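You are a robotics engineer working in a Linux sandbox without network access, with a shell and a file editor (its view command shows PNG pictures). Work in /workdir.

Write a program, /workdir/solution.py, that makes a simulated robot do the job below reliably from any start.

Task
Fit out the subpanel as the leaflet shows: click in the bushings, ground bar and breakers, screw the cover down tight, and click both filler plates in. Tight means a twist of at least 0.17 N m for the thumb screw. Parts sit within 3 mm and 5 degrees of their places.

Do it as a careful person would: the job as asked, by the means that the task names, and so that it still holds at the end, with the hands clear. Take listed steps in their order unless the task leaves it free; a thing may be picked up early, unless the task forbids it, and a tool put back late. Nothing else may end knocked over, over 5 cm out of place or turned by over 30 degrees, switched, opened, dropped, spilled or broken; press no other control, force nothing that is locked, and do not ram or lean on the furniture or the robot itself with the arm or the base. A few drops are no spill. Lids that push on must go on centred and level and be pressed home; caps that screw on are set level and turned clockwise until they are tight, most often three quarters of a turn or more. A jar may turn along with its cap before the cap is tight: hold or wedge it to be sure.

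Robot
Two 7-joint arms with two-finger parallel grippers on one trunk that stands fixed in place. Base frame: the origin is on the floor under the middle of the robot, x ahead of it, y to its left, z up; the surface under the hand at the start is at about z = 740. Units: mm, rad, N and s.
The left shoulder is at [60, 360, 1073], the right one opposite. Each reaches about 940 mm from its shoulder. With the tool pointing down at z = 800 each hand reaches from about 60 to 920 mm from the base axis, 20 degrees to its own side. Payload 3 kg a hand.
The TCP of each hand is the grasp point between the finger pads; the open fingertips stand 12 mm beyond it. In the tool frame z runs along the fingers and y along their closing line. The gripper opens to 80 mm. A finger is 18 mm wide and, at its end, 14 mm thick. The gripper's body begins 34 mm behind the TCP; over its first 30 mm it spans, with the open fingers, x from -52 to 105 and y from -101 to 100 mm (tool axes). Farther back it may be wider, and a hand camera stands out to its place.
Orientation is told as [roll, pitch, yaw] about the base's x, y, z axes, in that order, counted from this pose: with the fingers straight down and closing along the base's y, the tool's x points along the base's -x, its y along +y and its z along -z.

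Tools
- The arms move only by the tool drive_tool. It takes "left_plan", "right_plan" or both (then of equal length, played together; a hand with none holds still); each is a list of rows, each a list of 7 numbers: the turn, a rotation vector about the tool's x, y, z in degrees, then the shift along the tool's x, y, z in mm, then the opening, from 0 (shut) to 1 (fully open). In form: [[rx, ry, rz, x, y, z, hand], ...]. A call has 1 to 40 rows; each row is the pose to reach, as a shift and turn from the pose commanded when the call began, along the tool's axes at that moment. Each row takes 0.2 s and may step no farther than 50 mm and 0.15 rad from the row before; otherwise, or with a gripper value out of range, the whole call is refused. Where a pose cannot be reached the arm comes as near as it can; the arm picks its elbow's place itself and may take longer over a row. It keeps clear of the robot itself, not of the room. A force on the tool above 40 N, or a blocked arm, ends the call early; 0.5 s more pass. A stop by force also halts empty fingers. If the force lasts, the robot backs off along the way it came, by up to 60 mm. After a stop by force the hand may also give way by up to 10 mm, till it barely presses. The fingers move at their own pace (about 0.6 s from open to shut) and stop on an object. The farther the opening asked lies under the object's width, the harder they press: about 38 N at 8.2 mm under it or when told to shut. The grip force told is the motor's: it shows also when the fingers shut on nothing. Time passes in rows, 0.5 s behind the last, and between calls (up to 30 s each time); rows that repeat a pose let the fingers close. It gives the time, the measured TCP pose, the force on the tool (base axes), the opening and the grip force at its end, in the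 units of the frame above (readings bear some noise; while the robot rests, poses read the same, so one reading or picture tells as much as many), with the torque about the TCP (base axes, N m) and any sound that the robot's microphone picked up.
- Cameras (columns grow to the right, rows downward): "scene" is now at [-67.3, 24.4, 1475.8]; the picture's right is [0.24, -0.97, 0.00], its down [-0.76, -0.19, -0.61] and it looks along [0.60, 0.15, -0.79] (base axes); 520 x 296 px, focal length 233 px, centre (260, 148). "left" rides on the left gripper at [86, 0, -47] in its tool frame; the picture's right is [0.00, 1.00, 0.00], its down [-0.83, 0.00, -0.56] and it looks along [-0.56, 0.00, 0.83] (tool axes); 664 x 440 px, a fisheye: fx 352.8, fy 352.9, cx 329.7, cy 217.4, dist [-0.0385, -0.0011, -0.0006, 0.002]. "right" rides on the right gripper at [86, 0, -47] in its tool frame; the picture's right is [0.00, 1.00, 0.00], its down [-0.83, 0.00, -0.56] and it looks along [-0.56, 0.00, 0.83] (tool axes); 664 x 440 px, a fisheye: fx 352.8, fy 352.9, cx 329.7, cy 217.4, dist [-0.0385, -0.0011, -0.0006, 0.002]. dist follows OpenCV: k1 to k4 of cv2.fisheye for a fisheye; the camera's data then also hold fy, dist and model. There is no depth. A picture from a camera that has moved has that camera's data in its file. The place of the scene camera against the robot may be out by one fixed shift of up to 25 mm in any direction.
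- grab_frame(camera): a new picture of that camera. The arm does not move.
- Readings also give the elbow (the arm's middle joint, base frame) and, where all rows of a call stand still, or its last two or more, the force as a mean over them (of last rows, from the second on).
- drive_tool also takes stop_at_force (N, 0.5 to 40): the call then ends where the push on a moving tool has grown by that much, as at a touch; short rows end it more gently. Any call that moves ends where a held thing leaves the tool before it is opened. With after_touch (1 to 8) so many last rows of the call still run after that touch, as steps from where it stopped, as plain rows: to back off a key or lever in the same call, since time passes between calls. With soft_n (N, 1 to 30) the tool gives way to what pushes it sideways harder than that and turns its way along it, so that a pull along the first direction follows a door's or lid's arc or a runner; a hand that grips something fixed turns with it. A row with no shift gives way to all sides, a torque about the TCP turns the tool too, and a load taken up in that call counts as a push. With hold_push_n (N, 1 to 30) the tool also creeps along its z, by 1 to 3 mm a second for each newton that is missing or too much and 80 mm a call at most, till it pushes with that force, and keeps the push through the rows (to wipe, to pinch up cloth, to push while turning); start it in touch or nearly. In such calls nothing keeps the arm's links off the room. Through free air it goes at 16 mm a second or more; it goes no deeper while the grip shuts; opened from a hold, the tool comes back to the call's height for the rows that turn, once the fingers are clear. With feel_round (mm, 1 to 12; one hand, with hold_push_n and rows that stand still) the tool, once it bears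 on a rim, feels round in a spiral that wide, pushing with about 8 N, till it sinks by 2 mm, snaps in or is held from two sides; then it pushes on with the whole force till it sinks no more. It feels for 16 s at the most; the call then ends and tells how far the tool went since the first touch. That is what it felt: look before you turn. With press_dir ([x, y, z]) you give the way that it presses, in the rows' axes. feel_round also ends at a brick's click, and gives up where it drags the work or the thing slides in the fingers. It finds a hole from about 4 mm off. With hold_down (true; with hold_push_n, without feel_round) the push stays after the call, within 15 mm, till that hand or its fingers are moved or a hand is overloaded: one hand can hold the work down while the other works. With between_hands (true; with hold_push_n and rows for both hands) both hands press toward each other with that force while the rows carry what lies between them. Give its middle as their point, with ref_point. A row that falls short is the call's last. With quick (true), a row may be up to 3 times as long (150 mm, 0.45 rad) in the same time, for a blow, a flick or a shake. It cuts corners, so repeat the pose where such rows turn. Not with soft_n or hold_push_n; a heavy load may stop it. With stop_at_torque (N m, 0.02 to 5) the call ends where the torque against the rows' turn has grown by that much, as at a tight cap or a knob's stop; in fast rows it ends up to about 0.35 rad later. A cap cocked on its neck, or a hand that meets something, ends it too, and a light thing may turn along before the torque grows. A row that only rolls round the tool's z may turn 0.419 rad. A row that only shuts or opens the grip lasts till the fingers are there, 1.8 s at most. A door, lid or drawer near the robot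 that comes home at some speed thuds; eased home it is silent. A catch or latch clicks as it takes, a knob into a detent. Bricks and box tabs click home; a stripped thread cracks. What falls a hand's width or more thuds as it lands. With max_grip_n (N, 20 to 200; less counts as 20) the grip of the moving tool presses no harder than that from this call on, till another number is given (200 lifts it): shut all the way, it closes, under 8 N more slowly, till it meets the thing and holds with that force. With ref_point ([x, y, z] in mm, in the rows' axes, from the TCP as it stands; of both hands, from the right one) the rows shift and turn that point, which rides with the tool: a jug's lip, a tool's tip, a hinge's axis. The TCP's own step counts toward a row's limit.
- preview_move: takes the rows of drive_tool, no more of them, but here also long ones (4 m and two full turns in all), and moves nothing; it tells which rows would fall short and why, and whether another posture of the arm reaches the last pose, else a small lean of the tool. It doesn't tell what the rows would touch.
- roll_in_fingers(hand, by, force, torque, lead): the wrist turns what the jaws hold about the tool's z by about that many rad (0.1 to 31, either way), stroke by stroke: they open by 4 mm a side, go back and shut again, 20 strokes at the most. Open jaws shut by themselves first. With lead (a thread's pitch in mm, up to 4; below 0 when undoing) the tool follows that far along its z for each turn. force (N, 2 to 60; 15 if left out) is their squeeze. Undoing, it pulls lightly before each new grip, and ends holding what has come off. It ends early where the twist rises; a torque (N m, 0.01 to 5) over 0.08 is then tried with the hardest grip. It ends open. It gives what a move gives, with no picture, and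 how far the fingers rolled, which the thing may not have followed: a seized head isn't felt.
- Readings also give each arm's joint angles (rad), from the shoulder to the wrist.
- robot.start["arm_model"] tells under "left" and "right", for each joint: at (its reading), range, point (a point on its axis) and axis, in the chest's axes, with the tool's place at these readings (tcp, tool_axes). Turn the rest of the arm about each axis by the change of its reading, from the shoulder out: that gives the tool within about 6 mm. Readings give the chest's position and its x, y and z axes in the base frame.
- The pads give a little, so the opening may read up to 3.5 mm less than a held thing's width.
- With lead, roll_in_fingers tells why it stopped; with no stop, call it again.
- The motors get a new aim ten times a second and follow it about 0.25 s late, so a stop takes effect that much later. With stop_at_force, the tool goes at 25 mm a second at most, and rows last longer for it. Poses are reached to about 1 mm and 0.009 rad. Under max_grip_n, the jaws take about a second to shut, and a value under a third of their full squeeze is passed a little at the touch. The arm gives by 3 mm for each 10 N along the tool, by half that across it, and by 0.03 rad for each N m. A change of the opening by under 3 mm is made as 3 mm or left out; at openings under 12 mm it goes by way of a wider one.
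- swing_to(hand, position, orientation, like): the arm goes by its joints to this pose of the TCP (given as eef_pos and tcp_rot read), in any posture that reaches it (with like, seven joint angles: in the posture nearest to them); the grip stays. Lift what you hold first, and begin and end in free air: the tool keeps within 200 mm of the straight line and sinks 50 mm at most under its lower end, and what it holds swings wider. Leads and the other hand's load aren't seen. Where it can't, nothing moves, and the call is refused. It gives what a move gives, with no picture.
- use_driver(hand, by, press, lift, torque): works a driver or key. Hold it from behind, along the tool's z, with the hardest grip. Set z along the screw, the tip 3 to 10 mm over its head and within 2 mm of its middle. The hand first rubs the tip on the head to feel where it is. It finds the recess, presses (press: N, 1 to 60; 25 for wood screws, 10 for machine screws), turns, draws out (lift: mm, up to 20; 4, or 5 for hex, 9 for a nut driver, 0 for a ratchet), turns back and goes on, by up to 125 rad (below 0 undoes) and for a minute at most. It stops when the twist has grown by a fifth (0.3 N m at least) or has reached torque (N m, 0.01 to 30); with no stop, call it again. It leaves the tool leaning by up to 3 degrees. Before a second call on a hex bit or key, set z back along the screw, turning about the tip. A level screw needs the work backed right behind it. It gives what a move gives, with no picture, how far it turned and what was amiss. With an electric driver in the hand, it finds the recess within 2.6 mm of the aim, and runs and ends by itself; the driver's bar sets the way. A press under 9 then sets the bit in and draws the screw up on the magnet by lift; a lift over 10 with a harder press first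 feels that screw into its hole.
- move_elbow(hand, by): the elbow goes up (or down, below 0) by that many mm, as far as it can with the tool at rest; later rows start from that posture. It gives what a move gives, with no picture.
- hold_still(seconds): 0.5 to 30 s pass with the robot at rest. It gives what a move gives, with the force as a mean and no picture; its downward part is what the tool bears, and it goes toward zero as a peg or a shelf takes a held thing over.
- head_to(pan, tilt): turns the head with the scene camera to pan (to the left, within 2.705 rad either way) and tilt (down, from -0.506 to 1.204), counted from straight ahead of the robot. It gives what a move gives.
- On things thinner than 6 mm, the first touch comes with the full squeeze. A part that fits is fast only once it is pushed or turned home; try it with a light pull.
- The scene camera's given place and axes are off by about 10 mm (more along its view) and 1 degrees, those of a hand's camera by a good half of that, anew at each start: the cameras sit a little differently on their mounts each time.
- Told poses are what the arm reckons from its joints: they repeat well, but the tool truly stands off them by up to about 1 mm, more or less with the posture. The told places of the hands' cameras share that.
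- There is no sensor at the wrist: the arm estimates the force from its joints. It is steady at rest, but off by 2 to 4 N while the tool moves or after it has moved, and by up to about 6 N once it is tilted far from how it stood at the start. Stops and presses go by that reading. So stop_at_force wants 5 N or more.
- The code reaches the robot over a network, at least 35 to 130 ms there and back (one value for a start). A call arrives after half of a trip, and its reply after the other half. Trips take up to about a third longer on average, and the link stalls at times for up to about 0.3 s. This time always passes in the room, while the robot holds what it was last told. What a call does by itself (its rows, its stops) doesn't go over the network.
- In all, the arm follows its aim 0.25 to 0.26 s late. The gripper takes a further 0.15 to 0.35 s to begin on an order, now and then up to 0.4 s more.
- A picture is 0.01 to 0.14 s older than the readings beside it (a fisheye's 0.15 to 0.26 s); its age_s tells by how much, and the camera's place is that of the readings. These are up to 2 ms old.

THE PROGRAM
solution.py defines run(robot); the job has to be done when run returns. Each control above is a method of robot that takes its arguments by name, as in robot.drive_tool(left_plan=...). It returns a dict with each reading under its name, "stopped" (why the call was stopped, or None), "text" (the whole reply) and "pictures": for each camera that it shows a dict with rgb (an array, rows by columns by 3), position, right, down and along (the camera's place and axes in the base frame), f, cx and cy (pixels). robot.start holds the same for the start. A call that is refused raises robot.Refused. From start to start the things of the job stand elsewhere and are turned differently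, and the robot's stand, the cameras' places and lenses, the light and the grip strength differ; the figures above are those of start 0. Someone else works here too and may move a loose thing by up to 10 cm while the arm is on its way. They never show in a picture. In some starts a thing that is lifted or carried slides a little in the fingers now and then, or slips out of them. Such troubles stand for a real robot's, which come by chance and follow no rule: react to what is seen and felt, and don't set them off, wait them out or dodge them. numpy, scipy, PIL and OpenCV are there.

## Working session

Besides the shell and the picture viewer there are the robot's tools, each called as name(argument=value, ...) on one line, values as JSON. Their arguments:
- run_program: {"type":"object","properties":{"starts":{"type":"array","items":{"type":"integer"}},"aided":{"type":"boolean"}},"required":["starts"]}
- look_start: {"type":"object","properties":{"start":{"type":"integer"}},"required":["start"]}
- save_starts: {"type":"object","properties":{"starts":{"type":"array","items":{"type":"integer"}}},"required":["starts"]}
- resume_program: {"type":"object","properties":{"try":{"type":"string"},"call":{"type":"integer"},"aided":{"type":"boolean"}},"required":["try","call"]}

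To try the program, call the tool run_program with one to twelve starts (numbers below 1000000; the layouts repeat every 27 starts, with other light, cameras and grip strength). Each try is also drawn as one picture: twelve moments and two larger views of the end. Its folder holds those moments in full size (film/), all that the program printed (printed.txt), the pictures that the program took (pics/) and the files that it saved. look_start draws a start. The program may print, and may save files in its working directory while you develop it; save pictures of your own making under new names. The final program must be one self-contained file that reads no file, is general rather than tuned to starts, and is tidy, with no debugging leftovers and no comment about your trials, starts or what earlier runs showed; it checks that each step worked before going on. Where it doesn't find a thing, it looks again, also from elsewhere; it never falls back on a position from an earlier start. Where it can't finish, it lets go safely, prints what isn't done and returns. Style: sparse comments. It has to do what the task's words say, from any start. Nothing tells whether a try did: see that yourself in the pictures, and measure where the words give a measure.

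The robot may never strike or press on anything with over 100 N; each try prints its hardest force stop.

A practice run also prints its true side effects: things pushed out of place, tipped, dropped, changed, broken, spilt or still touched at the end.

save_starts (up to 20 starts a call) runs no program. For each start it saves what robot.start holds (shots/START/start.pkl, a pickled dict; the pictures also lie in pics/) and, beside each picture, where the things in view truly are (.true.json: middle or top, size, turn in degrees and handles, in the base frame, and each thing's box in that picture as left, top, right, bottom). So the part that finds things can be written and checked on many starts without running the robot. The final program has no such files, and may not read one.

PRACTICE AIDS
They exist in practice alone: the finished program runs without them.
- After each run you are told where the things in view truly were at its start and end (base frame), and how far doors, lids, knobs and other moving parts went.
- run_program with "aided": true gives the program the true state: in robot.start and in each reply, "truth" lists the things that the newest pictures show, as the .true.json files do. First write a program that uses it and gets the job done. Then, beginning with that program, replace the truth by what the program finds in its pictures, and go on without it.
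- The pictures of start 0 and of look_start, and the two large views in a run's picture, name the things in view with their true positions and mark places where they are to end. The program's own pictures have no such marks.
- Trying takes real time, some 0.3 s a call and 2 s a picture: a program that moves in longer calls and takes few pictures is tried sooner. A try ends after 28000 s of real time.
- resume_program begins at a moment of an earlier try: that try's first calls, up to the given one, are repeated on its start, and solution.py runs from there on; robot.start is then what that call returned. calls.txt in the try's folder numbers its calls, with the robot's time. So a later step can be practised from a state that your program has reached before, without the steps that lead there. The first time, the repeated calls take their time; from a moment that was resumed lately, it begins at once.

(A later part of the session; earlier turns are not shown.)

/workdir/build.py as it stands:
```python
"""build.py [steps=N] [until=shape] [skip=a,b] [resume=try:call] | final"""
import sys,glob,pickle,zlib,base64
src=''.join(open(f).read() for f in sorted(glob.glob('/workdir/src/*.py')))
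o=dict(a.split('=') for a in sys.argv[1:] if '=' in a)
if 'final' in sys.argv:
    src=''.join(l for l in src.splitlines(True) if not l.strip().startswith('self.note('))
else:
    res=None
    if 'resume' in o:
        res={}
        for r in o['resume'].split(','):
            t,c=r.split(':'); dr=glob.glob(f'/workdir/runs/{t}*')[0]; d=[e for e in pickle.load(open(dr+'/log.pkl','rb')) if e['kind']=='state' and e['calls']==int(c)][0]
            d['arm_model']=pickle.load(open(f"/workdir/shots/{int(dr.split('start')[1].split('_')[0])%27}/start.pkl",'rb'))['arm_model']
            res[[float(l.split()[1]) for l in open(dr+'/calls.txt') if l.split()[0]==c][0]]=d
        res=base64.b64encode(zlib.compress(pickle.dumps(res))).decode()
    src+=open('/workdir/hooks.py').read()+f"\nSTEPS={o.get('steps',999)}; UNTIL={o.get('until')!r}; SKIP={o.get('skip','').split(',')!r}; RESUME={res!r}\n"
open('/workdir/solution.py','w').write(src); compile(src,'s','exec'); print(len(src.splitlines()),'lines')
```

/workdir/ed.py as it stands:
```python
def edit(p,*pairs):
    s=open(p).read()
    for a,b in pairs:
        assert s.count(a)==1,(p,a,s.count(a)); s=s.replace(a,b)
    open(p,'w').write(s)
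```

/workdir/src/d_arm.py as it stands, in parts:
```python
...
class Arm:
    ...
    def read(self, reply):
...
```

```bash
cd /workdir && cat src/g_job.py
```

```text
# ---------------------------------------------------------------- the job

def view_pose(x, y, height, heading, slant):
    """The tool pose that has the hand's camera at this place, looking that far off the vertical."""
    return (shift(x, y, TABLE_Z + height) @ turn(Z, heading * DEG) @ turn(Y, (34.2 - slant) * DEG) @ pose(DOWN)
            @ shift(-CAMERA[:3, 3]))


CALIBRATION = {
    side: [(370 - 86 * np.cos(a * DEG), y - 86 * np.sin(a * DEG), 167, a, 34.2) for a in (-90, 0, 90, 180)]
    + [(370 + 50 * np.cos(a * DEG), y + 50 * np.sin(a * DEG), 240, a, 0) for a in (135, 45, -45, -135)]
    for side, y in (("left", 100), ("right", 30))}
OVERVIEW = {
    "left": [(570, 100, 330, -90, 5), (780, 80, 410, 180, 5), (820, 300, 410, 180, 0), (800, 520, 400, 180, 10),
             (600, 330, 330, 90, 10), (600, 620, 330, -90, 10), (330, 560, 330, 0, 20), (330, 320, 330, 0, 25)],
    "right": [(330, -80, 330, 30, 20), (570, -100, 330, 90, 10), (790, -90, 410, 180, 5), (850, -280, 410, 180, -5),
              (830, -500, 400, 180, 10), (600, -330, 330, -90, 5), (600, -580, 330, 90, 20), (330, -320, 330, 0, 25),
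              (330, -560, 330, 20, 20)],
}
IN_THE_PADS = [1, 3, 5]     # a held thing can only turn about the closing line and slide along the pads


# How each part goes in: the height over its seat at which it is still free, the height under which it has
# entered, the places to try in the box's frame, and how far to feel round from each.
Entry = collections.namedtuple("Entry", "free entered offsets spiral")
ENTRIES = {
    BUSHING: Entry(12, 3.8, [(0, 0), (0, -2)], 4),
    BAR: Entry(15, 6.5, [(0, 0), (1.4, 0), (-1.4, 0), (0, -1.5), (2.8, -0.7), (-2.8, -0.7),
                         (1.4, -1.5), (-1.4, -1.5)], 0),
    NARROW: Entry(18, 3.0, [(1.2, 0), (2.5, 0)], 3),
    WIDE: Entry(18, 3.0, [(0.8, 0), (2.5, 0)], 3),
    COVER: Entry(18, 2.0, [(0, 0), (-1, 1), (-1, -1)], 3),
    SCREW: Entry(15, 4.0, [(0, 0), (1, 1)], 4),
    FILLER: Entry(12, 3.0, [(0, 0), (1, 0)], 3),
}
# Where fingertips press each part home, and their gap. On a breaker one finger bears, clear of its controls.
TOPS = {
    BUSHING: (shift(0, 0, 23) @ turn(Z, np.pi / 2), 0),
    BAR: (shift(0, 2, 16) @ turn(Z, np.pi / 2), 0),
    NARROW: (shift(0, 9, 55.5), 31),
    WIDE: (shift(0, 9, 55.5), 31),
    FILLER: (shift(0, 0, 22.3), 0),
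}
PATIENCE = 40       # steps in which one more part has to be fitted; troubles and searches count for more


class Job:
    def __init__(self, robot):
        self.robot, self.scene, self.groups, self.ear = robot, Scene(), seats(), Ear()
        self.arms = [Arm(robot, side, self.ear) for side in ("left", "right")]
        self.mishaps = (Trouble, robot.Refused, ValueError)
        self.attempt = None     # the stop that is being tried
        self.banned = []        # sides and tool poses that have led to trouble
        self.unsure = []        # places to look at again
        self.searches = 0
        self.given_up = 0       # catches that would not take again

    def filled(self):
        return [seat for group in self.groups for seat in group if seat.done]

    def other(self, arm):
        return next(a for a in self.arms if a is not arm)

    def planner(self):
        return Planner(self.scene, self.arms, next((a.thing for a in self.arms if a.thing), None), banned=self.banned)

    # ------------------------------------------------------------ getting about

    def swing(self, arm, T, q):
        """Takes an arm to a pose and posture; where a swing is refused, it goes a part of the way straight."""
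        tool_at = arm.kinematics.tool_at
        for attempt in range(7):
            way = self.planner().way(arm, q)
            if way is None:
                break
            if arm.thing and attempt == 0:
                way = way[-1:] if arm.carry(way) else []
                self.note("carry", None, None, (len(way), arm.__dict__.pop("note_carry", None)), arm.T)
            try:
                for via in way:
                    arm.swing(T if via is way[-1] else tool_at(via), via)
            except self.robot.Refused:
                part = tool_at(arm.q + (via - arm.q) * min(1, 0.4 / np.abs(via - arm.q).max()))
                if not arm.go(part, 25) or apart(arm.T, part)[0] > 25:
                    break
            if np.all(np.array(apart(arm.T, T)) < (12, 0.1)):
                return
        raise Trouble(f"the {arm.side} arm finds no clear way")

    def park(self, arm):
        T = shift(300, 680 * arm.sign, 1080) @ pose(DOWN)
        if apart(arm.T, T)[0] > 30:
            self.swing(arm, T, arm.kinematics.solve(T)[0][0])

    def travel(self, arm, T, q):
        if np.any(np.array(apart(arm.T, T)) > (3, 0.03)):
            self.park(self.other(arm))
            self.swing(arm, T, q)

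    def approach(self, stop):
        self.attempt = stop
        self.travel(stop.arm, stop.before, stop.q)

    def clear_off(self, arm):
        """Lifts a hand, with whatever it holds, well over the work."""
        height = np.clip(TABLE_Z + 170 - arm.T[2, 3], 0, HOVER)
        if height > 5 and self.draw_back(arm, min(25, height) * Z):
            arm.rise(height - min(25, height), 25)

    def draw_back(self, arm, way):
        """Takes the hand off the work, edging toward the box's middle if it catches there."""
        goal, inward = shift(way) @ arm.T, unit((self.scene.box.middle - arm.T[:3, 3]) * (1, 1, 0))
        for k in range(4):
            if arm.go(shift(2 * k * inward) @ goal, 6, stop_at_force=12 + 4 * k):
                return True
            arm.go(shift(2 * inward - Z) @ arm.T)
        return False

    # ------------------------------------------------------------ looking

    def pictures_from(self, arm, places):
        views = []
        for T, q in places:
            try:
                self.travel(arm, T, q)
            except Trouble:
                continue
            views.append(arm.look())
        return views

    def survey(self):
        """Pictures of the whole table; the first round also shows how the cameras sit."""
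        views = []
        for arm in self.arms:
            fresh = not arm.mount.any()
            poses = np.array([view_pose(*place) for place in CALIBRATION[arm.side] * fresh + OVERVIEW[arm.side]])
            postures, found = arm.kinematics.solve(poses)
            mine = self.pictures_from(arm, zip(poses[found], postures[found]))
            if fresh:
                arm.calibrate(mine)
            views += mine
        if not self.scene.box and not self.scene.find_large(views):
            raise Trouble("the box or its cover is not to be seen")
        self.scene.find_parts(views)
        for place in self.scene.doubtful(views)[:6] + self.scene.suspects[:4]:
            if self.scene.lacking():
                self.look_round(place)

    def views_round(self, target):
        planner, views = Planner(self.scene, self.arms), []
        start = 2.4 * self.searches
        for arm in sorted(self.arms, key=lambda a: -a.sign * (target[1] - 20)):
            for radius, height in ((100, 270), (200, 330)):
                for a in start + np.arange(5) * 0.4 * np.pi:
                    eye = target + (radius * np.cos(a), radius * np.sin(a), height)
                    found = len(views) < 5 and planner.viewpoint(arm, eye, target)
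                    views += self.pictures_from(arm, [found] if found else [])
            if len(views) >= 3:
                break
        return views

    def look_round(self, place):
        """Looks at a place from several sides and brings the scene up to date there."""
        views = self.views_round(np.r_[place[:2], TABLE_Z])
        if views:
            self.scene.find_parts(views, place)
        self.note("look", None, None, self.scene.lacking(), shift(place))

    def search(self):
        self.searches += 1
        self.survey()

    # ------------------------------------------------------------ handling

    def grip(self, thing, stop, goal):
        arm = stop.arm
        error = inv(arm.T) @ goal
        arm.set_fingers(0)
        if not arm.holds(stop.width):
            self.note("miss", None, None, arm.gap, error)
            arm.set_fingers(stop.opening)
            raise Trouble(f"the {arm.side} hand did not get hold of the {thing.name}")
        slid = np.zeros(6)
        slid[IN_THE_PADS] = np.r_[rotvec(error), error[:3, 3]][IN_THE_PADS]
        arm.thing, arm.hold, arm.width, arm.dangling = thing, twist(slid) @ stop.hold, stop.width, False

    def release(self, arm, opening):
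        arm.thing.T = arm.T @ arm.hold
        arm.thing = None
        arm.set_fingers(opening)

    def go_down_to(self, thing, stop):
        """Brings the fingers down beside a thing, by a last look from over it. Returns the tool's pose, or
        None if the look calls for a new plan."""
        arm, planned, name = stop.arm, thing.T, thing.name
        self.approach(stop)
        arm.opening = stop.opening
        arm.go(stop.before)
        seen = self.scene.confirm(thing, [arm.look()])
        if seen is False:
            raise Trouble(f"the {name} is not where it was")
        self.note("pick", thing, thing.T, thing.share, inv(planned) @ thing.T)
        upright_and_round = thing.shape.round and abs(planned[2, 2]) > 0.9 and thing.T[2, 2] * planned[2, 2] > 0
        goal = (shift((thing.T - planned)[:3, 3]) if upright_and_round else thing.T @ inv(planned)) @ stop.T
        if thing.name != name or np.any(np.array(apart(goal, stop.T)) > (3.5, 0.08)):
            return None
        arm.go(raised(goal, 85), 25)
        if not arm.lower(goal) and (stop.end is None or apart(arm.T, goal)[0] > 6):
            self.note("met", None, None, arm.force, inv(goal) @ arm.T)
            raise Trouble(f"the {arm.side} hand met something on its way to the {name}")
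        return goal

    def pick(self, thing, stop):
        goal = self.go_down_to(thing, stop)
        if goal is None:
            return False
        self.grip(thing, stop, goal)
        self.scene.loose.remove(thing)
        stop.arm.rise(15, 5)
        stop.arm.rise(HOVER - 15, 25)
        if stop.arm.stopped:
            raise Trouble(f"the {thing.name} caught on something")
        return True

    def push(self, thing, stop):
        arm, way = stop.arm, (stop.end - stop.T)[:3, 3]
        if self.go_down_to(thing, stop) is None:
            return
        self.unsure.append(thing.middle + way)
        self.scene.loose.remove(thing)
        if arm.stopped:
            arm.rise(1.5)
        arm.go(shift(way) @ arm.T, 5, stop_at_force=10)
        self.note("pushed", None, None, arm.stopped, inv(stop.end) @ arm.T)
        arm.go(shift(-4 * unit(way)) @ arm.T)
        self.clear_off(arm)

    def put_down(self, stop):
        arm, thing = stop.arm, stop.arm.thing
        self.approach(stop)
        if arm.T[2, 3] > stop.T[2, 3] + 85:
            arm.go(raised(stop.T, 85), 25)
        if arm.T[2, 3] > stop.T[2, 3] + 14 and not arm.lower(raised(stop.T, 14)):
            if arm.T[2, 3] > stop.T[2, 3] + 30 and not arm.dangling or not arm.stopped:
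                raise Trouble(f"the {thing.name} met something on its way down")
        else:
            arm.rise(-16, 1.5, stop_at_force=5)
        self.note("down", None, None, arm.T[2, 3] - stop.T[2, 3], inv(stop.T) @ arm.T)
        self.release(arm, stop.opening)
        thing.T = thing.shape.settled(stop.T @ stop.hold, TABLE_Z)
        self.scene.loose.append(thing)
        if arm.T[2, 3] > stop.T[2, 3] + 5:
            self.unsure.append(thing.middle)
        arm.rise(30, 8)
        arm.rise(HOVER - 30)

    def pass_over(self, give, take):
        giver, taker, thing = give.arm, take.arm, give.arm.thing
        self.attempt = give
        self.travel(giver, give.T, give.q)
        giver.settle(give.T)
        self.swing(taker, take.before, take.q)
        taker.opening = take.opening
        goal = giver.T @ giver.hold @ inv(take.hold)
        try:
            taker.settle(goal @ shift(0, 0, -45))
            if not taker.lower(goal):
                raise Trouble("the hands met in passing")
            self.grip(thing, take, goal)
        except Trouble:
            taker.go(take.before, 15)
            self.park(taker)
            raise
        self.release(giver, give.opening)
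        giver.step(shift(0, 0, -25), 8)
        giver.step(shift(0, 0, -75))
        self.park(giver)
        taker.step(shift(0, 0, -30), 10)

    # ------------------------------------------------------------ fitting

    def enter(self, arm, goal):
        """Feels the held part into its seat. Those that are gripped deep enough are clicked in at once."""
        shape, axes = arm.thing.shape, self.scene.box.T[:3, :2]
        entry = ENTRIES[shape]
        beside = shift(axes @ (3 if shape in (NARROW, WIDE) else 0, 0)) @ goal
        arm.go(raised(beside, 80), 25)
        if not arm.lower(raised(beside, entry.free + 4)) and arm.T[2, 3] - goal[2, 3] > entry.free + 12:
            return False
        for offset in entry.offsets:
            arm.settle(shift(*(axes @ offset)[:2], max(entry.free, arm.T[2, 3] - goal[2, 3] - 2)) @ goal)
            arm.feel(arm.T[2, 3] - goal[2, 3] + 4)
            self.note("feel", arm.thing, None, arm.T[2, 3] - goal[2, 3], shift((arm.T - goal)[:3, 3] @ self.scene.box.T[:3, :3]))
            for _ in range(2 * bool(entry.spiral)):
                if arm.T[2, 3] - goal[2, 3] > entry.entered and not self.ear.clicked:
                    arm.feel_round(entry.spiral)
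                    self.note("round", arm.thing, None, arm.T[2, 3] - goal[2, 3], shift((arm.T - goal)[:3, 3] @ self.scene.box.T[:3, :3]))
            height = arm.T[2, 3] - goal[2, 3]
            if shape in (NARROW, WIDE, FILLER):
                if height < 13 and self.press(arm) and arm.T[2, 3] - goal[2, 3] < 10:
                    return True
            elif height < entry.entered:
                return shape is not SCREW or height > -1.5
            arm.go(raised(arm.T, max(goal[2, 3] + entry.free - arm.T[2, 3], 0) + 5), 5)
        return False

    def press(self, arm):
        """Pushes down, harder and harder, till something clicks. Returns whether it did."""
        for force in (12, 20, 28, 36):
            arm.rise(-force / 2.2 - 3, 1.5, stop_at_force=force)
            self.note("press", None, None, (force, self.ear.clicked), arm.T)
            if self.ear.clicked:
                break
        return self.ear.clicked

    def install(self, stop):
        arm, thing, seat = stop.arm, stop.arm.thing, stop.seat
        self.approach(stop)
        self.ear.clicked = False
        if not self.enter(arm, stop.T):
            raise Trouble(f"the {thing.name} does not go into {seat.place}")
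        arm.rise(1.5)
        self.release(arm, stop.width + (3.5 if seat.shape is BUSHING else 6))
        felt = (thing.T - self.scene.box.T @ seat.home)[:3, 3] * (1, 1, 0) * (seat.shape is SCREW)
        thing.T = shift(felt) @ self.scene.box.T @ seat.home
        seat.tries, seat.thing, seat.done = 0, thing, self.ear.clicked and seat.shape in (NARROW, WIDE, FILLER, BUSHING)
        self.scene.fitted.append(thing)
        self.draw_back(arm, -30 * arm.T[:3, 2] if seat.shape is BAR else 30 * Z)
        if seat.done or seat.shape in (BAR, SCREW):
            self.clear_off(arm)

    def touch(self, T, gap=0):
        """Lets the fingertips down on a place, closing along its y. Returns the arm and the height it feels."""
        stop = self.planner().above(np.array([T @ from_above(0, flip=flip) for flip in (0, 1)]))
        if not stop:
            raise Trouble("no hand reaches a part to press it")
        arm = stop.arm
        if np.abs(stop.q - arm.q).max() > 0.7 or np.linalg.norm((arm.T - stop.T)[:2, 3]) > 25:
            for each in self.arms:
                self.clear_off(each)
            self.approach(stop)
        arm.go(raised(stop.T, 50), 25)
        arm.set_fingers(gap)
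        self.ear.clicked = False
        if arm.lower(raised(stop.T, 12)):
            arm.feel(18)
        self.note("touch", None, None, arm.T[2, 3] - stop.T[2, 3], arm.T)
        return arm, arm.T[2, 3] - stop.T[2, 3]

    def press_home(self, seat):
        """Presses on a part in its seat. Returns whether it clicked, or else lies as low as it should."""
        place, gap = TOPS[seat.shape]
        arm, height = self.touch(seat.thing.T @ place, gap)
        top = arm.T[2, 3] - height
        if -3 < height < 9:
            self.press(arm)
        home = abs(arm.T[2, 3] - top) < (3 if self.ear.clicked or seat.done else 1)
        self.draw_back(arm, 25 * Z)
        self.clear_off(arm)
        return home

    def lies_flat(self, seat):
        for x, y in ((-120, -75), (-120, 75), (120, 75), (120, -75)):
            arm, height = self.touch(seat.thing.T @ shift(x, y, 10))
            self.clear_off(arm)
            if abs(height) > 3:
                return False
        return True

    def straddle(self, thing, poses, opening, rolling=False):
        """Lets open fingers down round a fitted thing, in one of these poses. Returns the arm."""
        stop = self.planner().above(thing.T @ np.array(poses), rolling)
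        if not stop:
            raise Trouble(f"no hand reaches the {thing.name}")
        arm = stop.arm
        self.approach(stop)
        arm.opening = opening
        arm.go(raised(stop.T, 45), 25)
        arm.settle(raised(stop.T, 22))
        if not arm.lower(stop.T):
            self.clear_off(arm)
            raise Trouble(f"the fingers met the {thing.name}")
        return arm

    def centre_cover(self):
        """Slides the cover to the ends of its play and halfway back; off centre, it would make the filler
        plates bear on the last breaker."""
        cover = next(seat.thing for seat in self.filled() if seat.shape is COVER)
        arm = self.straddle(cover, [T for T, _ in FITTING[COVER]], 23)
        arm.set_fingers(0)
        for way, back in ((-cover.T[:3, 1], 0.55), (-cover.T[:3, 0], 0.8)):
            for _ in range(2):
                arm.go(shift(5 * way) @ arm.T, 0.5, stop_at_force=6)
                self.note("end", None, None, arm.stopped is not None, inv(cover.T) @ arm.T @ pose(DOWN))
            end = arm.T[:3, 3] @ way
            for _ in range(14):
                if end - arm.T[:3, 3] @ way < back:
                    arm.go(shift(-0.3 * way) @ arm.T)
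            self.note("middle", None, None, arm.force @ cover.T[:3, :3], inv(cover.T) @ arm.T @ pose(DOWN))
        arm.set_fingers(23)
        self.draw_back(arm, 25 * Z)
        self.clear_off(arm)

    def screw_down(self, seat):
        """Turns a screw that stands in its hole till it is tight. Returns whether it is."""
        if not any(each.shape is SCREW for each in self.filled()):
            self.centre_cover()
        arm = self.straddle(seat.thing, SCREW.alike @ from_above(27), 38, rolling=True)
        for _ in range(4):
            arm.read(self.robot.roll_in_fingers(hand=arm.side, by=20, torque=0.22, lead=1.0))
            if arm.stopped:
                break
        tight = "torque" in (arm.stopped or "")
        self.note("roll", None, None, arm.stopped, arm.T)
        arm.set_fingers(0)
        tight &= arm.holds(24)
        arm.send([turn(Z, 0.03 * k) for k in range(1, 16)], stop_at_torque=0.35)
        self.note("twist", None, None, (arm.stopped, arm.gap, [l for l in arm.text.splitlines() if arm.side + "_wrist_torque" in l]), arm.T)
        arm.set_fingers(38)
        self.clear_off(arm)
        return tight

    def finish(self, seat):
        """Makes a part fast that has been set into its seat; one that won't is loose again."""
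        seat.done = {SCREW: self.screw_down, COVER: self.lies_flat}.get(seat.shape, self.press_home)(seat)
        seat.tries = 0 if seat.done else seat.tries + 1
        if seat.tries > 1:
            thing, seat.thing = seat.thing, None
            self.scene.fitted.remove(thing)
            self.unsure.append(thing.middle)
        if not seat.done:
            raise Trouble(f"the {seat.name} is not fast in {seat.place}")

    def unlatched(self):
        """How many of the parts that click in are not held by their catches just now."""
        return sum(seat.shape in TOPS for seat in self.filled()) - self.ear.caught - self.given_up

    def press_again(self):
        """Presses the parts in reach, beginning where a catch has let go, till every catch holds again."""
        covered = any(seat.shape is COVER for seat in self.filled())
        in_reach = [seat for seat in self.filled()
                    if seat.shape in (NARROW, WIDE, FILLER) or seat.shape in TOPS and not covered]
        waiting, heard = [], self.ear.last_pop
        for _ in range(3 * len(in_reach) + 6):
            if self.unlatched() <= 0:
                return
            if not waiting or heard is not self.ear.last_pop:
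                heard = self.ear.last_pop
                place = self.scene.fitted[-1].middle if heard is None else heard
                waiting = sorted(in_reach, key=lambda seat: np.linalg.norm((seat.thing.middle - place)[:2]))
            self.finish(waiting.pop(0))
        self.given_up += max(self.unlatched(), 0)

    # ------------------------------------------------------------ the order of work

    def advance(self, group):
        """Takes one part a step on its way into one of a group's free seats."""
        for banned, margin in ((self.banned, 1.0), (self.banned, 0.4), ([], 1.0), ([], 0.4)):
            choice = choose(self.scene, self.arms, group, banned, margin)
            if choice:
                self.banned = banned
                break
        else:
            self.unsure += [t.middle for t in self.scene.loose if t.name == group[0].name][:1]
            raise Trouble(f"no hand can get at a {group[0].name}")
        thing, stop, hindered = choice
        arm = stop.arm
        self.unsure.append(thing.middle)
        picked = self.pick(thing, stop) if stop.end is None else self.push(thing, stop)
        self.unsure.pop(0)
        if not picked:
            return
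        planner = self.planner()
        if hindered:
            stop = planner.to_table(arm, arm.hold, arm.width, away=hindered.middle)
        else:
            stop = planner.onward(arm, arm.hold, arm.width, group)
        if isinstance(stop, tuple):
            self.pass_over(*stop)
            arm = self.other(arm)
            stop = planner.onward(arm, arm.hold, arm.width, group, passed=True)
        if not stop:
            raise Trouble(f"there is nowhere to take the {thing.name}")
        (self.install if stop.seat else self.put_down)(stop)

    def mend(self):
        """Empties the hands and looks again wherever things may have moved."""
        for arm in self.arms:
            if arm.thing:
                stop = self.planner().nearest_place(arm)
                if not stop or stop.before is not arm.T:
                    self.clear_off(arm)
                stop = stop or self.planner().to_table(arm, arm.hold, arm.width)
                if not stop:
                    raise Trouble(f"there is nowhere to set the {arm.thing.name} down")
                self.put_down(stop)
                self.scene.loose.pop()
                self.unsure.append(stop.T[:3, 3])
        while self.unsure:
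            for arm in self.arms:
                self.clear_off(arm)
            place = self.unsure[-1]
            self.unsure = [p for p in self.unsure if np.linalg.norm((p - place)[:2]) > 70]
            self.look_round(place)

    def step(self):
        """Does the next thing that the job needs. Returns False when there is nothing left to do."""
        self.attempt = None
        self.mend()
        group = next(([s for s in group if not s.done] for group in self.groups if not all(s.done for s in group)), [])
        started = [seat for seat in group if seat.thing]
        if not self.scene.box:
            self.survey()
        elif started:
            self.finish(started[0])
        elif self.unlatched() > 0:
            self.press_again()
        elif not group:
            return False
        elif group[0].name in self.scene.lacking() and (
                self.searches < 2 or all(t.name != group[0].name for t in self.scene.loose)):
            self.search()
        else:
            self.advance(group)
        return True

    def run(self):
        best, patience = 0, PATIENCE
        while patience > 0:
            try:
                searches = self.searches
                if not self.step():
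                    break
                patience -= 1 + 7 * (self.searches - searches)
            except Lost as lost:
                print(lost)
                lost.arm.take_stock()
                self.unsure.append(lost.arm.T[:3, 3])
                patience -= 1
            except self.mishaps as trouble:
                print(trouble)
                if self.attempt:
                    self.banned = self.banned[-9:] + [(self.attempt.arm.side, self.attempt.T)]
                patience -= 3
            if len(self.filled()) > best:
                best, patience, self.searches, self.banned = best + 1, PATIENCE, 0, []
        self.withdraw()
        for seat in itertools.chain(*self.groups):
            if not seat.done:
                print(f"not done: {seat.name} in {seat.place}")
        if self.unlatched() + self.given_up > 0:
            print("not done: a part has come out of its catch and did not click back in")

    def withdraw(self):
        """Lets go of everything and takes the hands clear."""
        self.unsure = []
        for arm in self.arms * 2:
            try:
                if arm.thing:
                    self.mend()
                self.clear_off(arm)
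                self.park(arm)
            except Lost:
                arm.thing = None
            except self.mishaps as trouble:
                print(trouble)


def run(robot):
    Job(robot).run()
```

```bash
cd /workdir && python - <<'E'
from ed import edit
import re
s=open('src/d_arm.py').read()
s=''.join(l for l in s.splitlines(True) if 'note_carry' not in l)
open('src/d_arm.py','w').write(s)
edit('src/g_job.py',('''(len(way), arm.__dict__.pop("note_carry", None)), arm.T)''','''len(way), arm.T)'''))
E
grep -n "note_carry" src/*.py hooks.py; python build.py final; awk 'length>120' solution.py; python -m pyflakes solution.py 2>&1 | head; cat f.sh; ls runs | tail -20
```

```text
2627 lines
python3.13: No module named pyflakes
#!/bin/bash
# f.sh run from to
grep -v -E '^  File|^    [a-z~^]|^ *~' /workdir/runs/$1*/full.txt | awk -v a=$2 -v b=$3 '{ if (match($0,/^ *\[[0-9]+/)) {c=substr($0,RSTART,RLENGTH); gsub(/[^0-9]/,"",c); c=c+0} else if ($1=="==") c=$3+0; if (c>=a && c<=b) print }' | cut -c1-${4:-150}
041_start136
041_start137
041_start138
041_start139
041_start140
041_start147
042_start141
042_start142
042_start143
042_start144
042_start145
042_start146
043_start0
044_start141
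045_start148
045_start149
045_start150
045_start151
045_start152
045_start153
```

```bash
cd /workdir && cat runs/045_start152/printed.txt | head -40; grep -n "screw\|not fast" runs/045_start152/full.txt | head -60
```

```text
875 the thumb screw slipped out of the right hand
973 the thumb screw is not fast in corner 1
985 the thumb screw is not fast in corner 1
1202 END call 1202 t 2804.2 wall 2123 caught 15 MB 733
217:== call 803 t=1475 wall=1168 thumb screw
218:  pick thumb screw right [801. -94. 772.] tilt 0 w 24 
234:== call 866 t=1735 wall=1355 thumb screw
235:  pick thumb screw right [ 859. -214.  768.] tilt 7 w 24 
238:the thumb screw slipped out of the right hand
240:== call 893 t=1773 wall=1381 thumb screw
241:  pick thumb screw right [ 859. -214.  768.] tilt 7 w 24 
249:== call 931 t=1988 wall=1531 thumb screw
250:  pick thumb screw right [710. -69. 776.] tilt 22 w 24 
260:the thumb screw is not fast in corner 1
264:the thumb screw is not fast in corner 1
266:== call 1000 t=2134 wall=1648 thumb screw
267:  pick thumb screw right [ 893. -157.  769.] tilt 37 w 24 
278:== call 1045 t=2369 wall=1810 thumb screw
279:  pick thumb screw left [663. 190. 829.] tilt 37 w 24 
```

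```bash
cd /workdir && sed -n 215,310p runs/045_start152/full.txt | cut -c1-220
```

```text
   [793|67] touch 0.7 [120.5  74.3  83.7]
   [801|67] touch 0.7 [119.7 -75.1  83.7]
== call 803 t=1475 wall=1168 thumb screw
  pick thumb screw right [801. -94. 772.] tilt 0 w 24 
   [810|68] pick 0.91 [-0.4 -0.2  0. ] [0.  0.  0.5]
  install  right [508. -63. 833.] tilt 0 w 24 corner 2
   [817|68] carry (1, [(0.04, 2), (0.12, 2)]) [508.1 -62.1 958.9] [-46.6 173.5   0.2]
   [825|68] feel 4.1 [-0.1 -0.4  4.1] [0. 0. 0.]
   [826|68] round 2.1 [-1.1 -1.1  2.1] [0. 0. 0.]
   [839|68] end True [  0.3 -47.   32.6] [  -0.2   -0.  -179.9]
   [840|68] end True [  0.3 -46.9  32.6] [  -0.3   -0.  -179.9]
   [843|68] middle [ 3.7 -0.1 -1.4] [  0.1 -46.2  32.6] [  -0.2   -0.2 -179.9]
   [844|68] end True [ -1.3 -46.2  32.6] [  0.2  -0.  180. ]
   [845|68] end True [ -1.4 -46.3  32.6] [  -0.2   -0.  -179.9]
   [848|68] middle [ 1.6  1.1 -2.9] [ -0.6 -46.4  32.5] [  -0.2   -0.2 -179.9]
      [861] roll_in_fingers stopped: the twist at the wrist rose to the torque asked for [507.  -62.9 832.6]
   [861|68] roll the twist at the wrist rose to the torque asked for [143.1 -83.5  92.6]
      [863] drive_tool stopped in row 3 (right hand): the torque grew by the amount asked 
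   [863|68] twist ('stopped in row 3 (right hand): the torque grew by the amount asked; the commanded pose is now the measured one', 23.4, ['right_wrist_torque: [0.01, -0.19, -0.23]']) [143.1 -83.5  92.6]
== call 866 t=1735 wall=1355 thumb screw
  pick thumb screw right [ 859. -214.  768.] tilt 7 w 24 
   [870|69] pick 0.91 [-0.2 -0.1  0. ] [ 0.  0. -0.]
      [875] drive_tool stopped in row 4 (right hand): the held thing left the tool 
the thumb screw slipped out of the right hand
   [893|74] look [] [ 858.6 -214.7  850.2] [0. 0. 0.]
== call 893 t=1773 wall=1381 thumb screw
  pick thumb screw right [ 859. -214.  768.] tilt 7 w 24 
   [897|75] pick 0.94 [ 0.  -0.4  0. ] [0.  0.  0.3]
  install  right [675. -64. 830.] tilt 7 w 24 corner 3
   [905|75] carry (1, [(0.32, 1), (0.03, 1)]) [674.  -62.8 954.8] [  45.2 -166.9    2.8]
   [912|75] feel 3.1 [-1.1 -1.   3.1] [0. 0. 0.]
      [926] roll_in_fingers stopped: the twist at the wrist rose to the torque asked for [672.6 -63.1 830.9]
   [926|75] roll the twist at the wrist rose to the torque asked for [143.   82.1  90.9]
   [928|75] twist (None, 23.4, ['right_wrist_torque: [0.24, 0.18, 0.17]']) [142.8  81.9  90.8]
== call 931 t=1988 wall=1531 thumb screw
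  pick thumb screw right [710. -69. 776.] tilt 22 w 24 
   [935|76] pick 0.69 [-0.3  0.5  0. ] [ 0.  0. -0.]
  install  right [671. 220. 837.] tilt 22 w 24 corner 1
   [944|76] carry (1, [(0.27, 1), (0.56, 3), (0.1, 1)]) [670.2 220.1 961.5] [-156.   -64.6  -31.2]
   [952|76] feel 4.7 [ 0.1 -0.3  4.7] [0. 0. 0.]
      [953] drive_tool stopped in row 2 (right hand): it sank and bears again, or is held from two sides 
   [953|76] round -1.0 [-2.  -0.4 -1. ] [0. 0. 0.]
      [968] roll_in_fingers stopped: the grip shut on nothing [672.2 227.6 842.8]
   [968|76] roll the grip shut on nothing [-147.7   81.2  102.8]
   [970|76] twist (None, 0.0, ['left_wrist_torque: [-0.3, 0.51, 0.21]']) [-147.7   81.3  103.2]
the thumb screw is not fast in corner 1
      [980] roll_in_fingers stopped: the jaws are shut, and hold nothing [673.2 226.1 837.1]
   [980|76] roll the jaws are shut, and hold nothing [-146.2   82.2   97.1]
   [982|76] twist (None, 0.0, ['left_wrist_torque: [-0.43, 0.37, 0.22]']) [-146.2   81.7   97.1]
the thumb screw is not fast in corner 1
   [1000|81] look [] [673.3 225.7 813. ] [0. 0. 0.]
== call 1000 t=2134 wall=1648 thumb screw
  pick thumb screw right [ 893. -157.  769.] tilt 37 w 24 
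   [1007|82] pick 0.84 [-0.1 -0.1  0. ] [0. 0. 0.]
  install  right [506. 227. 830.] tilt 37 w 24 corner 4
   [1015|82] carry (1, [(0.04, 2), (0.06, 2), (0.3, 1)]) [506.2 226.8 954.4] [134.2 -77.5  45.5]
   [1023|82] feel 6.6 [-0.  -0.   6.6] [0. 0. 0.]
      [1024] drive_tool stopped in row 2 (right hand): it sank and bears again, or is held from two sides 
   [1024|82] round 1.4 [ 1.1 -1.3  1.4] [0. 0. 0.]
      [1040] roll_in_fingers stopped: the twist at the wrist rose to the torque asked for [507.1 222.5 830.9]
   [1040|82] roll the twist at the wrist rose to the torque asked for [-142.3  -83.9   90.9]
      [1042] drive_tool stopped in row 3 (left hand): the torque grew by the amount asked 
   [1042|82] twist ('stopped in row 3 (left hand): the torque grew by the amount asked; the commanded pose is now the measured one', 23.8, ['left_wrist_torque: [-0.83, 0.53, 0.19]']) [-142.3  -83.9   90.9]
== call 1045 t=2369 wall=1810 thumb screw
  pick thumb screw left [663. 190. 829.] tilt 37 w 24 
   [1049|83] pick 0.74 [0.1 0.  0.6] [-0.  -0.5  0. ]
  install  left [679. 227. 830.] tilt 52 w 24 corner 1
   [1056|83] carry (1, [(0.06, 2), (0.18, 1)]) [678.9 225.6 955.2] [146.1  38.7 -71. ]
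   [1062|83] feel 8.72 [-0.1 -0.   8.7] [0. 0. 0.]
      [1063] drive_tool stopped in row 2 (left hand): it sank and bears again, or is held from two sides 
   [1063|83] round 1.52 [ 2.1 -2.3  1.5] [0. 0. 0.]
      [1077] roll_in_fingers stopped: the twist at the wrist rose to the torque asked for [673.3 222.4 830.7]
   [1077|83] roll the twist at the wrist rose to the torque asked for [-142.5   82.3   90.7]
      [1079] drive_tool stopped in row 3 (left hand): the torque grew by the amount asked 
   [1079|83] twist ('stopped in row 3 (left hand): the torque grew by the amount asked; the commanded pose is now the measured one', 23.8, ['left_wrist_torque: [-0.06, 0.37, 0.29]']) [-142.5   82.2   90.6]
== call 1082 t=2586 wall=1957 filler plate
  pick filler plate left [790.  95. 762.] tilt 14 w 5 
   [1086|84] pick 0.86 [-0.3  0.3  0. ] [0.  0.  0.3]
  put_down  left [368.  43. 763.] tilt 14 w 5 
   [1093|84] carry (1, [(0.24, 2), (0.37, 3)]) [365.5  43.5 886.4] [ -82.7 -145.   -10.4]
   [1097|84] down 2.8 [ 1.2  0.4 -2.6] [ 0.1 -0.2  0.1]
== call 1100 t=2621 wall=1982 filler plate
  pick filler plate right [372.  41. 760.] tilt 0 w 24 
   [1107|85] pick 0.82 [0.4 0.9 0. ] [ 0.  -0.   0.3]
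  install  right [591.  -8. 826.] tilt 0 w 24 slot 11
   [1114|85] carry (1, [(0.17, 1), (0.26, 2)]) [589.7  -8.1 952.6] [-126.8  127.4   -0.1]
   [1121|85] feel 3.6 [-0.3 -0.7  3.6] [0. 0. 0.]
      [1122] drive_tool stopped in row 2 (right hand): it sank and bears again, or is held from two sides 
   [1122|85] round 0.5 [-0.7 -0.5  0.5] [0. 0. 0.]
   [1123|85] press (12, False) [87.2 -0.6 86.7]
   [1124|85] press (20, False) [87.1 -0.6 86.7]
      [1125] drive_tool heard: snap 
   [1125|85] press (28, True) [87.7 -0.9 85.5]
== call 1130 t=2678 wall=2029 filler plate
  pick filler plate left [726.  52. 763.] tilt 15 w 5 
   [1137|86] pick 0.82 [-0.6 -0.4  0. ] [ 0.   0.  -0.2]
```

```bash
cd /workdir && cat src/b_models.py
```

```text
# ---------------------------------------------------------------- shapes

class Solid:
    """A convex piece with one look, its bounding planes and points along its edges."""

    def __init__(self, corners, look, spacing=3.0, facing=None):
        self.corners, self.look, self.facing = np.asarray(corners, float), look, facing
        hull = ConvexHull(self.corners)
        self.faces = self.corners[hull.simplices]
        self.planes = np.unique(hull.equations.round(6), axis=0)
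        rows = []
        for f, (simplex, neighbours) in enumerate(zip(hull.simplices, hull.neighbors)):
            for k, g in enumerate(neighbours):
                n, m = hull.equations[f, :3], hull.equations[g, :3]
                if g > f and n @ m < 0.9999:
                    a, b = self.corners[np.delete(simplex, k)]
                    count = max(1, round(np.linalg.norm(b - a) / spacing))
                    rows += [[a + (b - a) * (i + 0.5) / count, unit(b - a), n, m] for i in range(count)]
        self.edges = np.array(rows)

    def depth(self, points):
        """How far outside the points lie (negative inside)."""
        return (points @ self.planes[:, :3].T + self.planes[:, 3]).max(-1)

    def span(self, origin, direction):
        """Where lines enter and leave the solid; a line misses if it leaves first."""
        rate = direction @ self.planes[:, :3].T
        rate = np.where(np.abs(rate) < 1e-9, 1e-9, rate)
        t = -(origin @ self.planes[:, :3].T + self.planes[:, 3]) / rate
        return np.where(rate < 0, t, -np.inf).max(-1), np.where(rate > 0, t, np.inf).min(-1)

    def skin(self, spacing):
        """The corners, and points about that far apart on the faces."""
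        points = []
        for a, b, c in self.faces:
            n = int(2 * max(np.linalg.norm(e) for e in (a - b, b - c, c - a)) / spacing) + 1
            points += [a + (b - a) * i / n + (c - a) * j / n for i in range(n + 1) for j in range(n + 1 - i)]
        points = np.array(points)
        return np.vstack([self.corners, points[np.unique(np.rint(points / spacing), axis=0, return_index=True)[1]]])


def both(size):
    return (-size, size) if np.isscalar(size) else size


def slab(x, y, z, look="dark", **options):
    return Solid(list(itertools.product(both(x), both(y), both(z))), look, **options)


def drum(radius, z, look="dark", x=0.0, sides=24):
    ring = np.arange(sides) * 2 * np.pi / sides
    return Solid([(x + radius * np.cos(a), radius * np.sin(a), h) for a in ring for h in z], look)


def circle(radius, x, y, z, count=12):
    """Points and tangents along a round mark on a top face."""
    return [((x + radius * np.cos(a), y + radius * np.sin(a), z), (-np.sin(a), np.cos(a), 0))
            for a in np.arange(count) * 2 * np.pi / count]


@dataclasses.dataclass(eq=False)
class Shape:
    name: str
    look: str
    solids: list
    rests: list = ()       # turns that lay it down in other ways than upright
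    count: int = 1
    symmetry: int = 1      # like positions in a turn about z
    pinches: list = ()     # where jaws can close on it: middle, closing line and width
    marks: list = ()       # edges of colour on faces that look along z
    flips: list = ()       # turns that keep the outline, but move the badge
    badge: tuple = ()      # points, the way they face, and a measure of their colour
    body: list = ()        # its solids in more detail, beginning with the one that things may fall on

    def __post_init__(self):
        self.corners = np.vstack([s.corners for s in self.solids])
        self.middle = (self.corners.min(0) + self.corners.max(0)) / 2
        self.radius = np.linalg.norm(self.corners - self.middle, axis=1).max()
        self.round, self.body = self.symmetry > 2, self.body or self.solids
        self.alike = np.array([turn(Z, 2 * np.pi * k / self.symmetry) for k in range(self.symmetry)])
        self.marks = np.array(self.marks, float).reshape(-1, 2, 3)
        self.rests = [self.settled(R @ shift(-self.middle), 0) for R in (np.eye(4), *self.rests)]

    def settled(self, T, z):
        return raised(T, z - apply(T, self.corners)[:, 2].min())

    def depth(self, points):
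        return np.min([s.depth(points) for s in self.solids], axis=0)

    def shown(self, T):
        """The solids whose look can be relied on; bare metal mirrors the table, except on top."""
        return [s for s in self.solids if s.look != "mirror" and (s.facing is None or T[2, :3] @ s.facing > 0.6)]

    def skin(self):
        return np.vstack([s.skin(max(5.0, self.radius / 12)) for s in self.solids])


def chroma(colours):
    return 1 - colours.min(-1) / (colours.max(-1) + 12)


def greenness(colours):
    return colours @ [-3, 3, 0] / (colours.sum(-1) + 30)


def coolness(colours):
    return colours @ [-3, 0, 3] / (colours.sum(-1) + 30)


def brightness(colours):
    return colours.mean(-1) / 255


def breaker_shape(name, half, count):
    solids, body = ([slab(half, 38, (0, 41), look), slab(half, 21, (41, 53), look),
                     slab(half - 2.5, 4.5, (53, 66), "toggle")] for look in ("dark", "plain"))
    pinches = [((0, 0, 48), Y, 42)] + [((0, y, 20.5), Z, 41) for y in (-32, 32)]
    pinches += [((0, y, z), X, 2 * half) for y, z in ((0, 40), (0, 25), (-25, 30), (25, 30))]
    label = np.array([(x * (half - 4), y, 53.3) for x in (-1, 0, 1) for y in (-18, -15, -12, -9)])
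    rests = [turn(Y, 90 * DEG), turn(Y, -90 * DEG), turn(X, 90 * DEG), turn(X, -90 * DEG)]
    return Shape(name, "dark", solids, rests, count, pinches=pinches, flips=[turn(Z, np.pi)],
                 badge=(label, Z, chroma), body=body)


def bar_shape():
    screws = np.arange(-45, 46, 15)
    solids = [slab(55, 5, (0, 14), "mirror"), *(drum(3.5, (14, 16), "mirror", x, 8) for x in screws),
              slab(55, 5, (13.5, 14), "pale", facing=Z), slab(55, 5, (0, 0.5), "pale", facing=-Z),
              slab(55, (4.5, 5), (0, 14), "pale", facing=Y), slab(55, (-5, -4.5), (0, 14), "pale", facing=-Y)]
    pinches = [((x, 0, 8), line, width) for x in screws for line, width in ((Y, 10), (Z, 16))]
    return Shape("ground bar", "pale", solids, [turn(X, 90 * DEG), turn(X, np.pi)], 1, 2, pinches,
                 marks=[mark for x in screws for mark in circle(3.5, x, 0, 16.01, 8)],
                 flips=[about((0, 0, 7), turn(X, np.pi))],
                 badge=(np.array([(x, 0, 16.01) for x in screws]), None, greenness))


CORNERS = [(-144, 83), (144, -83), (144, 83), (-144, -83)]
KNOCKOUTS = [(x, 71) for x in (-90, -30, 30, 90)]
SLOTS = np.arange(12) * 19 - 104.5


def box_shape():
    marks = [((x + 9.5, y, 27), Y) for x in SLOTS[[1, 3, 4, 5, 6, 7, 8, 9]] for y in (-52.5, -51, -49.5, -48)]
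    marks += [mark for x, y in KNOCKOUTS for mark in circle(11, x, y, 10.5, 16)]
    marks += [mark for x, y in CORNERS for mark in circle(3.5, x, y, 69.01)]
    ears = slab(176, 11, (0, 2.5), "mirror")
    body = [slab(160, 100, (0, 10.5), "plain"), slab(121, 43, (0, 35), "plain"),
            slab(60, (-84, -66), (0, 24), "plain"), ears,
            slab(116, (-56, -43), (0, 27)), *(slab((x * 156, x * 160), 100, (0, 69)) for x in (-1, 1)),
            *(slab(160, (y * 96, y * 100), (0, 69)) for y in (-1, 1)),
            *(slab((x * 129, x * 160), (y * 68, y * 100), (60, 69)) for x in (-1, 1) for y in (-1, 1))]
    return Shape("box", "grey", [slab(160, 100, (0, 69), "grey", spacing=6), ears], marks=marks, body=body)


def cover_shape():
    slot, handle = slab(114.5, 22, (0, 10), "hole", spacing=9), slab(40, (-52, -38), (10, 38))
    return Shape("cover", "grey", [slab(164, 104, (0, 10), "grey", spacing=6), slot, handle],
                 marks=[mark for x, y in CORNERS for mark in circle(3.5, x, y, 10.01)], flips=[turn(Z, np.pi)],
                 badge=(np.array([(x, y, 10.01) for x in range(-100, 101, 20) for y in (35, 55, 75)]), Z, brightness),
                 body=[slab(164, 104, (0, 10), "plain"), slot, handle, slab(116, (28, 81), (9, 10), "pale")])


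NARROW, WIDE = breaker_shape("breaker", 9, 6), breaker_shape("double breaker", 18.5, 2)
BAR, BOX, COVER = bar_shape(), box_shape(), cover_shape()
BUSHING = Shape("bushing", "pale", [drum(13.7, (6, 23), "pale"), drum(10.5, (0, 6), "pale"), drum(7, (0, 23), "hole")],
                [turn(X, np.pi), turn(X, 90 * DEG)], 4, 24, [((0, 0, 15), X, 27.4), ((0, 0, 11.5), Z, 23)])
SCREW = Shape("thumb screw", "dark", [drum(12, (18, 30)), drum(7, (14, 18), "grey", sides=12),
                                      drum(2.5, (0, 14), "grey", sides=8)],
              [turn(X, np.pi), turn(X, 90 * DEG)], 4, 24, [((0, 0, 24), X, 24), ((0, 0, 15), Z, 30)],
              flips=[about((0, 0, 24), turn(Y, np.pi))],
              badge=(np.array([(0, 0, z) for z in (5, 8, 11, 14, 16)]), None, coolness))
FILLER = Shape("filler plate", "dark", [slab(9, 24, (5.5, 7.5)), slab(8.5, 21, (0, 5.5)), slab(2.5, 12, (7.5, 21.5))],
               [turn(Y, 115 * DEG), turn(Y, 85 * DEG), turn(Y, np.pi)], 2, 2,
               [((0, 0, 15), Y, 24), ((0, 0, 15), X, 5), ((0, 0, 5), Y, 48), ((0, 0, 5), X, 18)])
PARTS = [WIDE, NARROW, BAR, BUSHING, SCREW, FILLER]


class Thing:
    def __init__(self, shape, T, colour=None, share=1.0):
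        self.shape, self.T, self.colour, self.share = shape, T, colour, share

    @property
    def middle(self):
        return apply(self.T, self.shape.middle)

    @property
    def name(self):
        return f"{self.colour} {self.shape.name}" if self.colour else self.shape.name

    def depth(self, points):
        return self.shape.depth(apply(inv(self.T), points))

    def bears(self, other):
        """Whether another thing lies on this one, or in it."""
        if self.shape in (BOX, COVER):
            return np.all(np.abs(apply(inv(self.T), other.middle)[:2]) < (164, 104))
        return self.depth(apply(other.T, other.shape.skin) - 8 * Z).min() < -3

    def overlaps(self, other, by=3.0):
        if np.linalg.norm(self.middle - other.middle) > self.shape.radius + other.shape.radius:
            return False
        return any(b.depth(apply(a.T, np.vstack([a.shape.skin, a.shape.middle]))).min() < -by
                   for a, b in ((self, other), (other, self)))


# The hand in its tool frame: body, the block behind it, camera, camera stalk and wrist.
HAND = [Solid([(x * half, y * 101, z) for x in (-1, 1) for y in (-1, 1)
               for half, z in ((21, -34), (27, -60), (27, -110))],
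              "hand"),
        slab((-52, -20), 17, (-82, -44)), slab((78, 110), 16, (-82, -47)),
        Solid([(x, y, z + dz) for x, z in ((26, -94), (80, -70)) for y in (-12, 12) for dz in (-12, 12)], "hand"),
        drum(45, (-170, -100), sides=12)]


@functools.lru_cache(None)
def finger_solids(gap):
    solids = []
    for side in (1, -1):
        for sections in (((12, 9, 14), (-6, 9, 14)), ((-6, 9, 14), (-20, 10.5, 26), (-40, 10.5, 26))):
            solids.append(Solid([(x * half, side * (gap / 2 + y), z) for z, half, thick in sections
                                 for x in (-1, 1) for y in (0, thick)], "finger", 10))
    return solids
```

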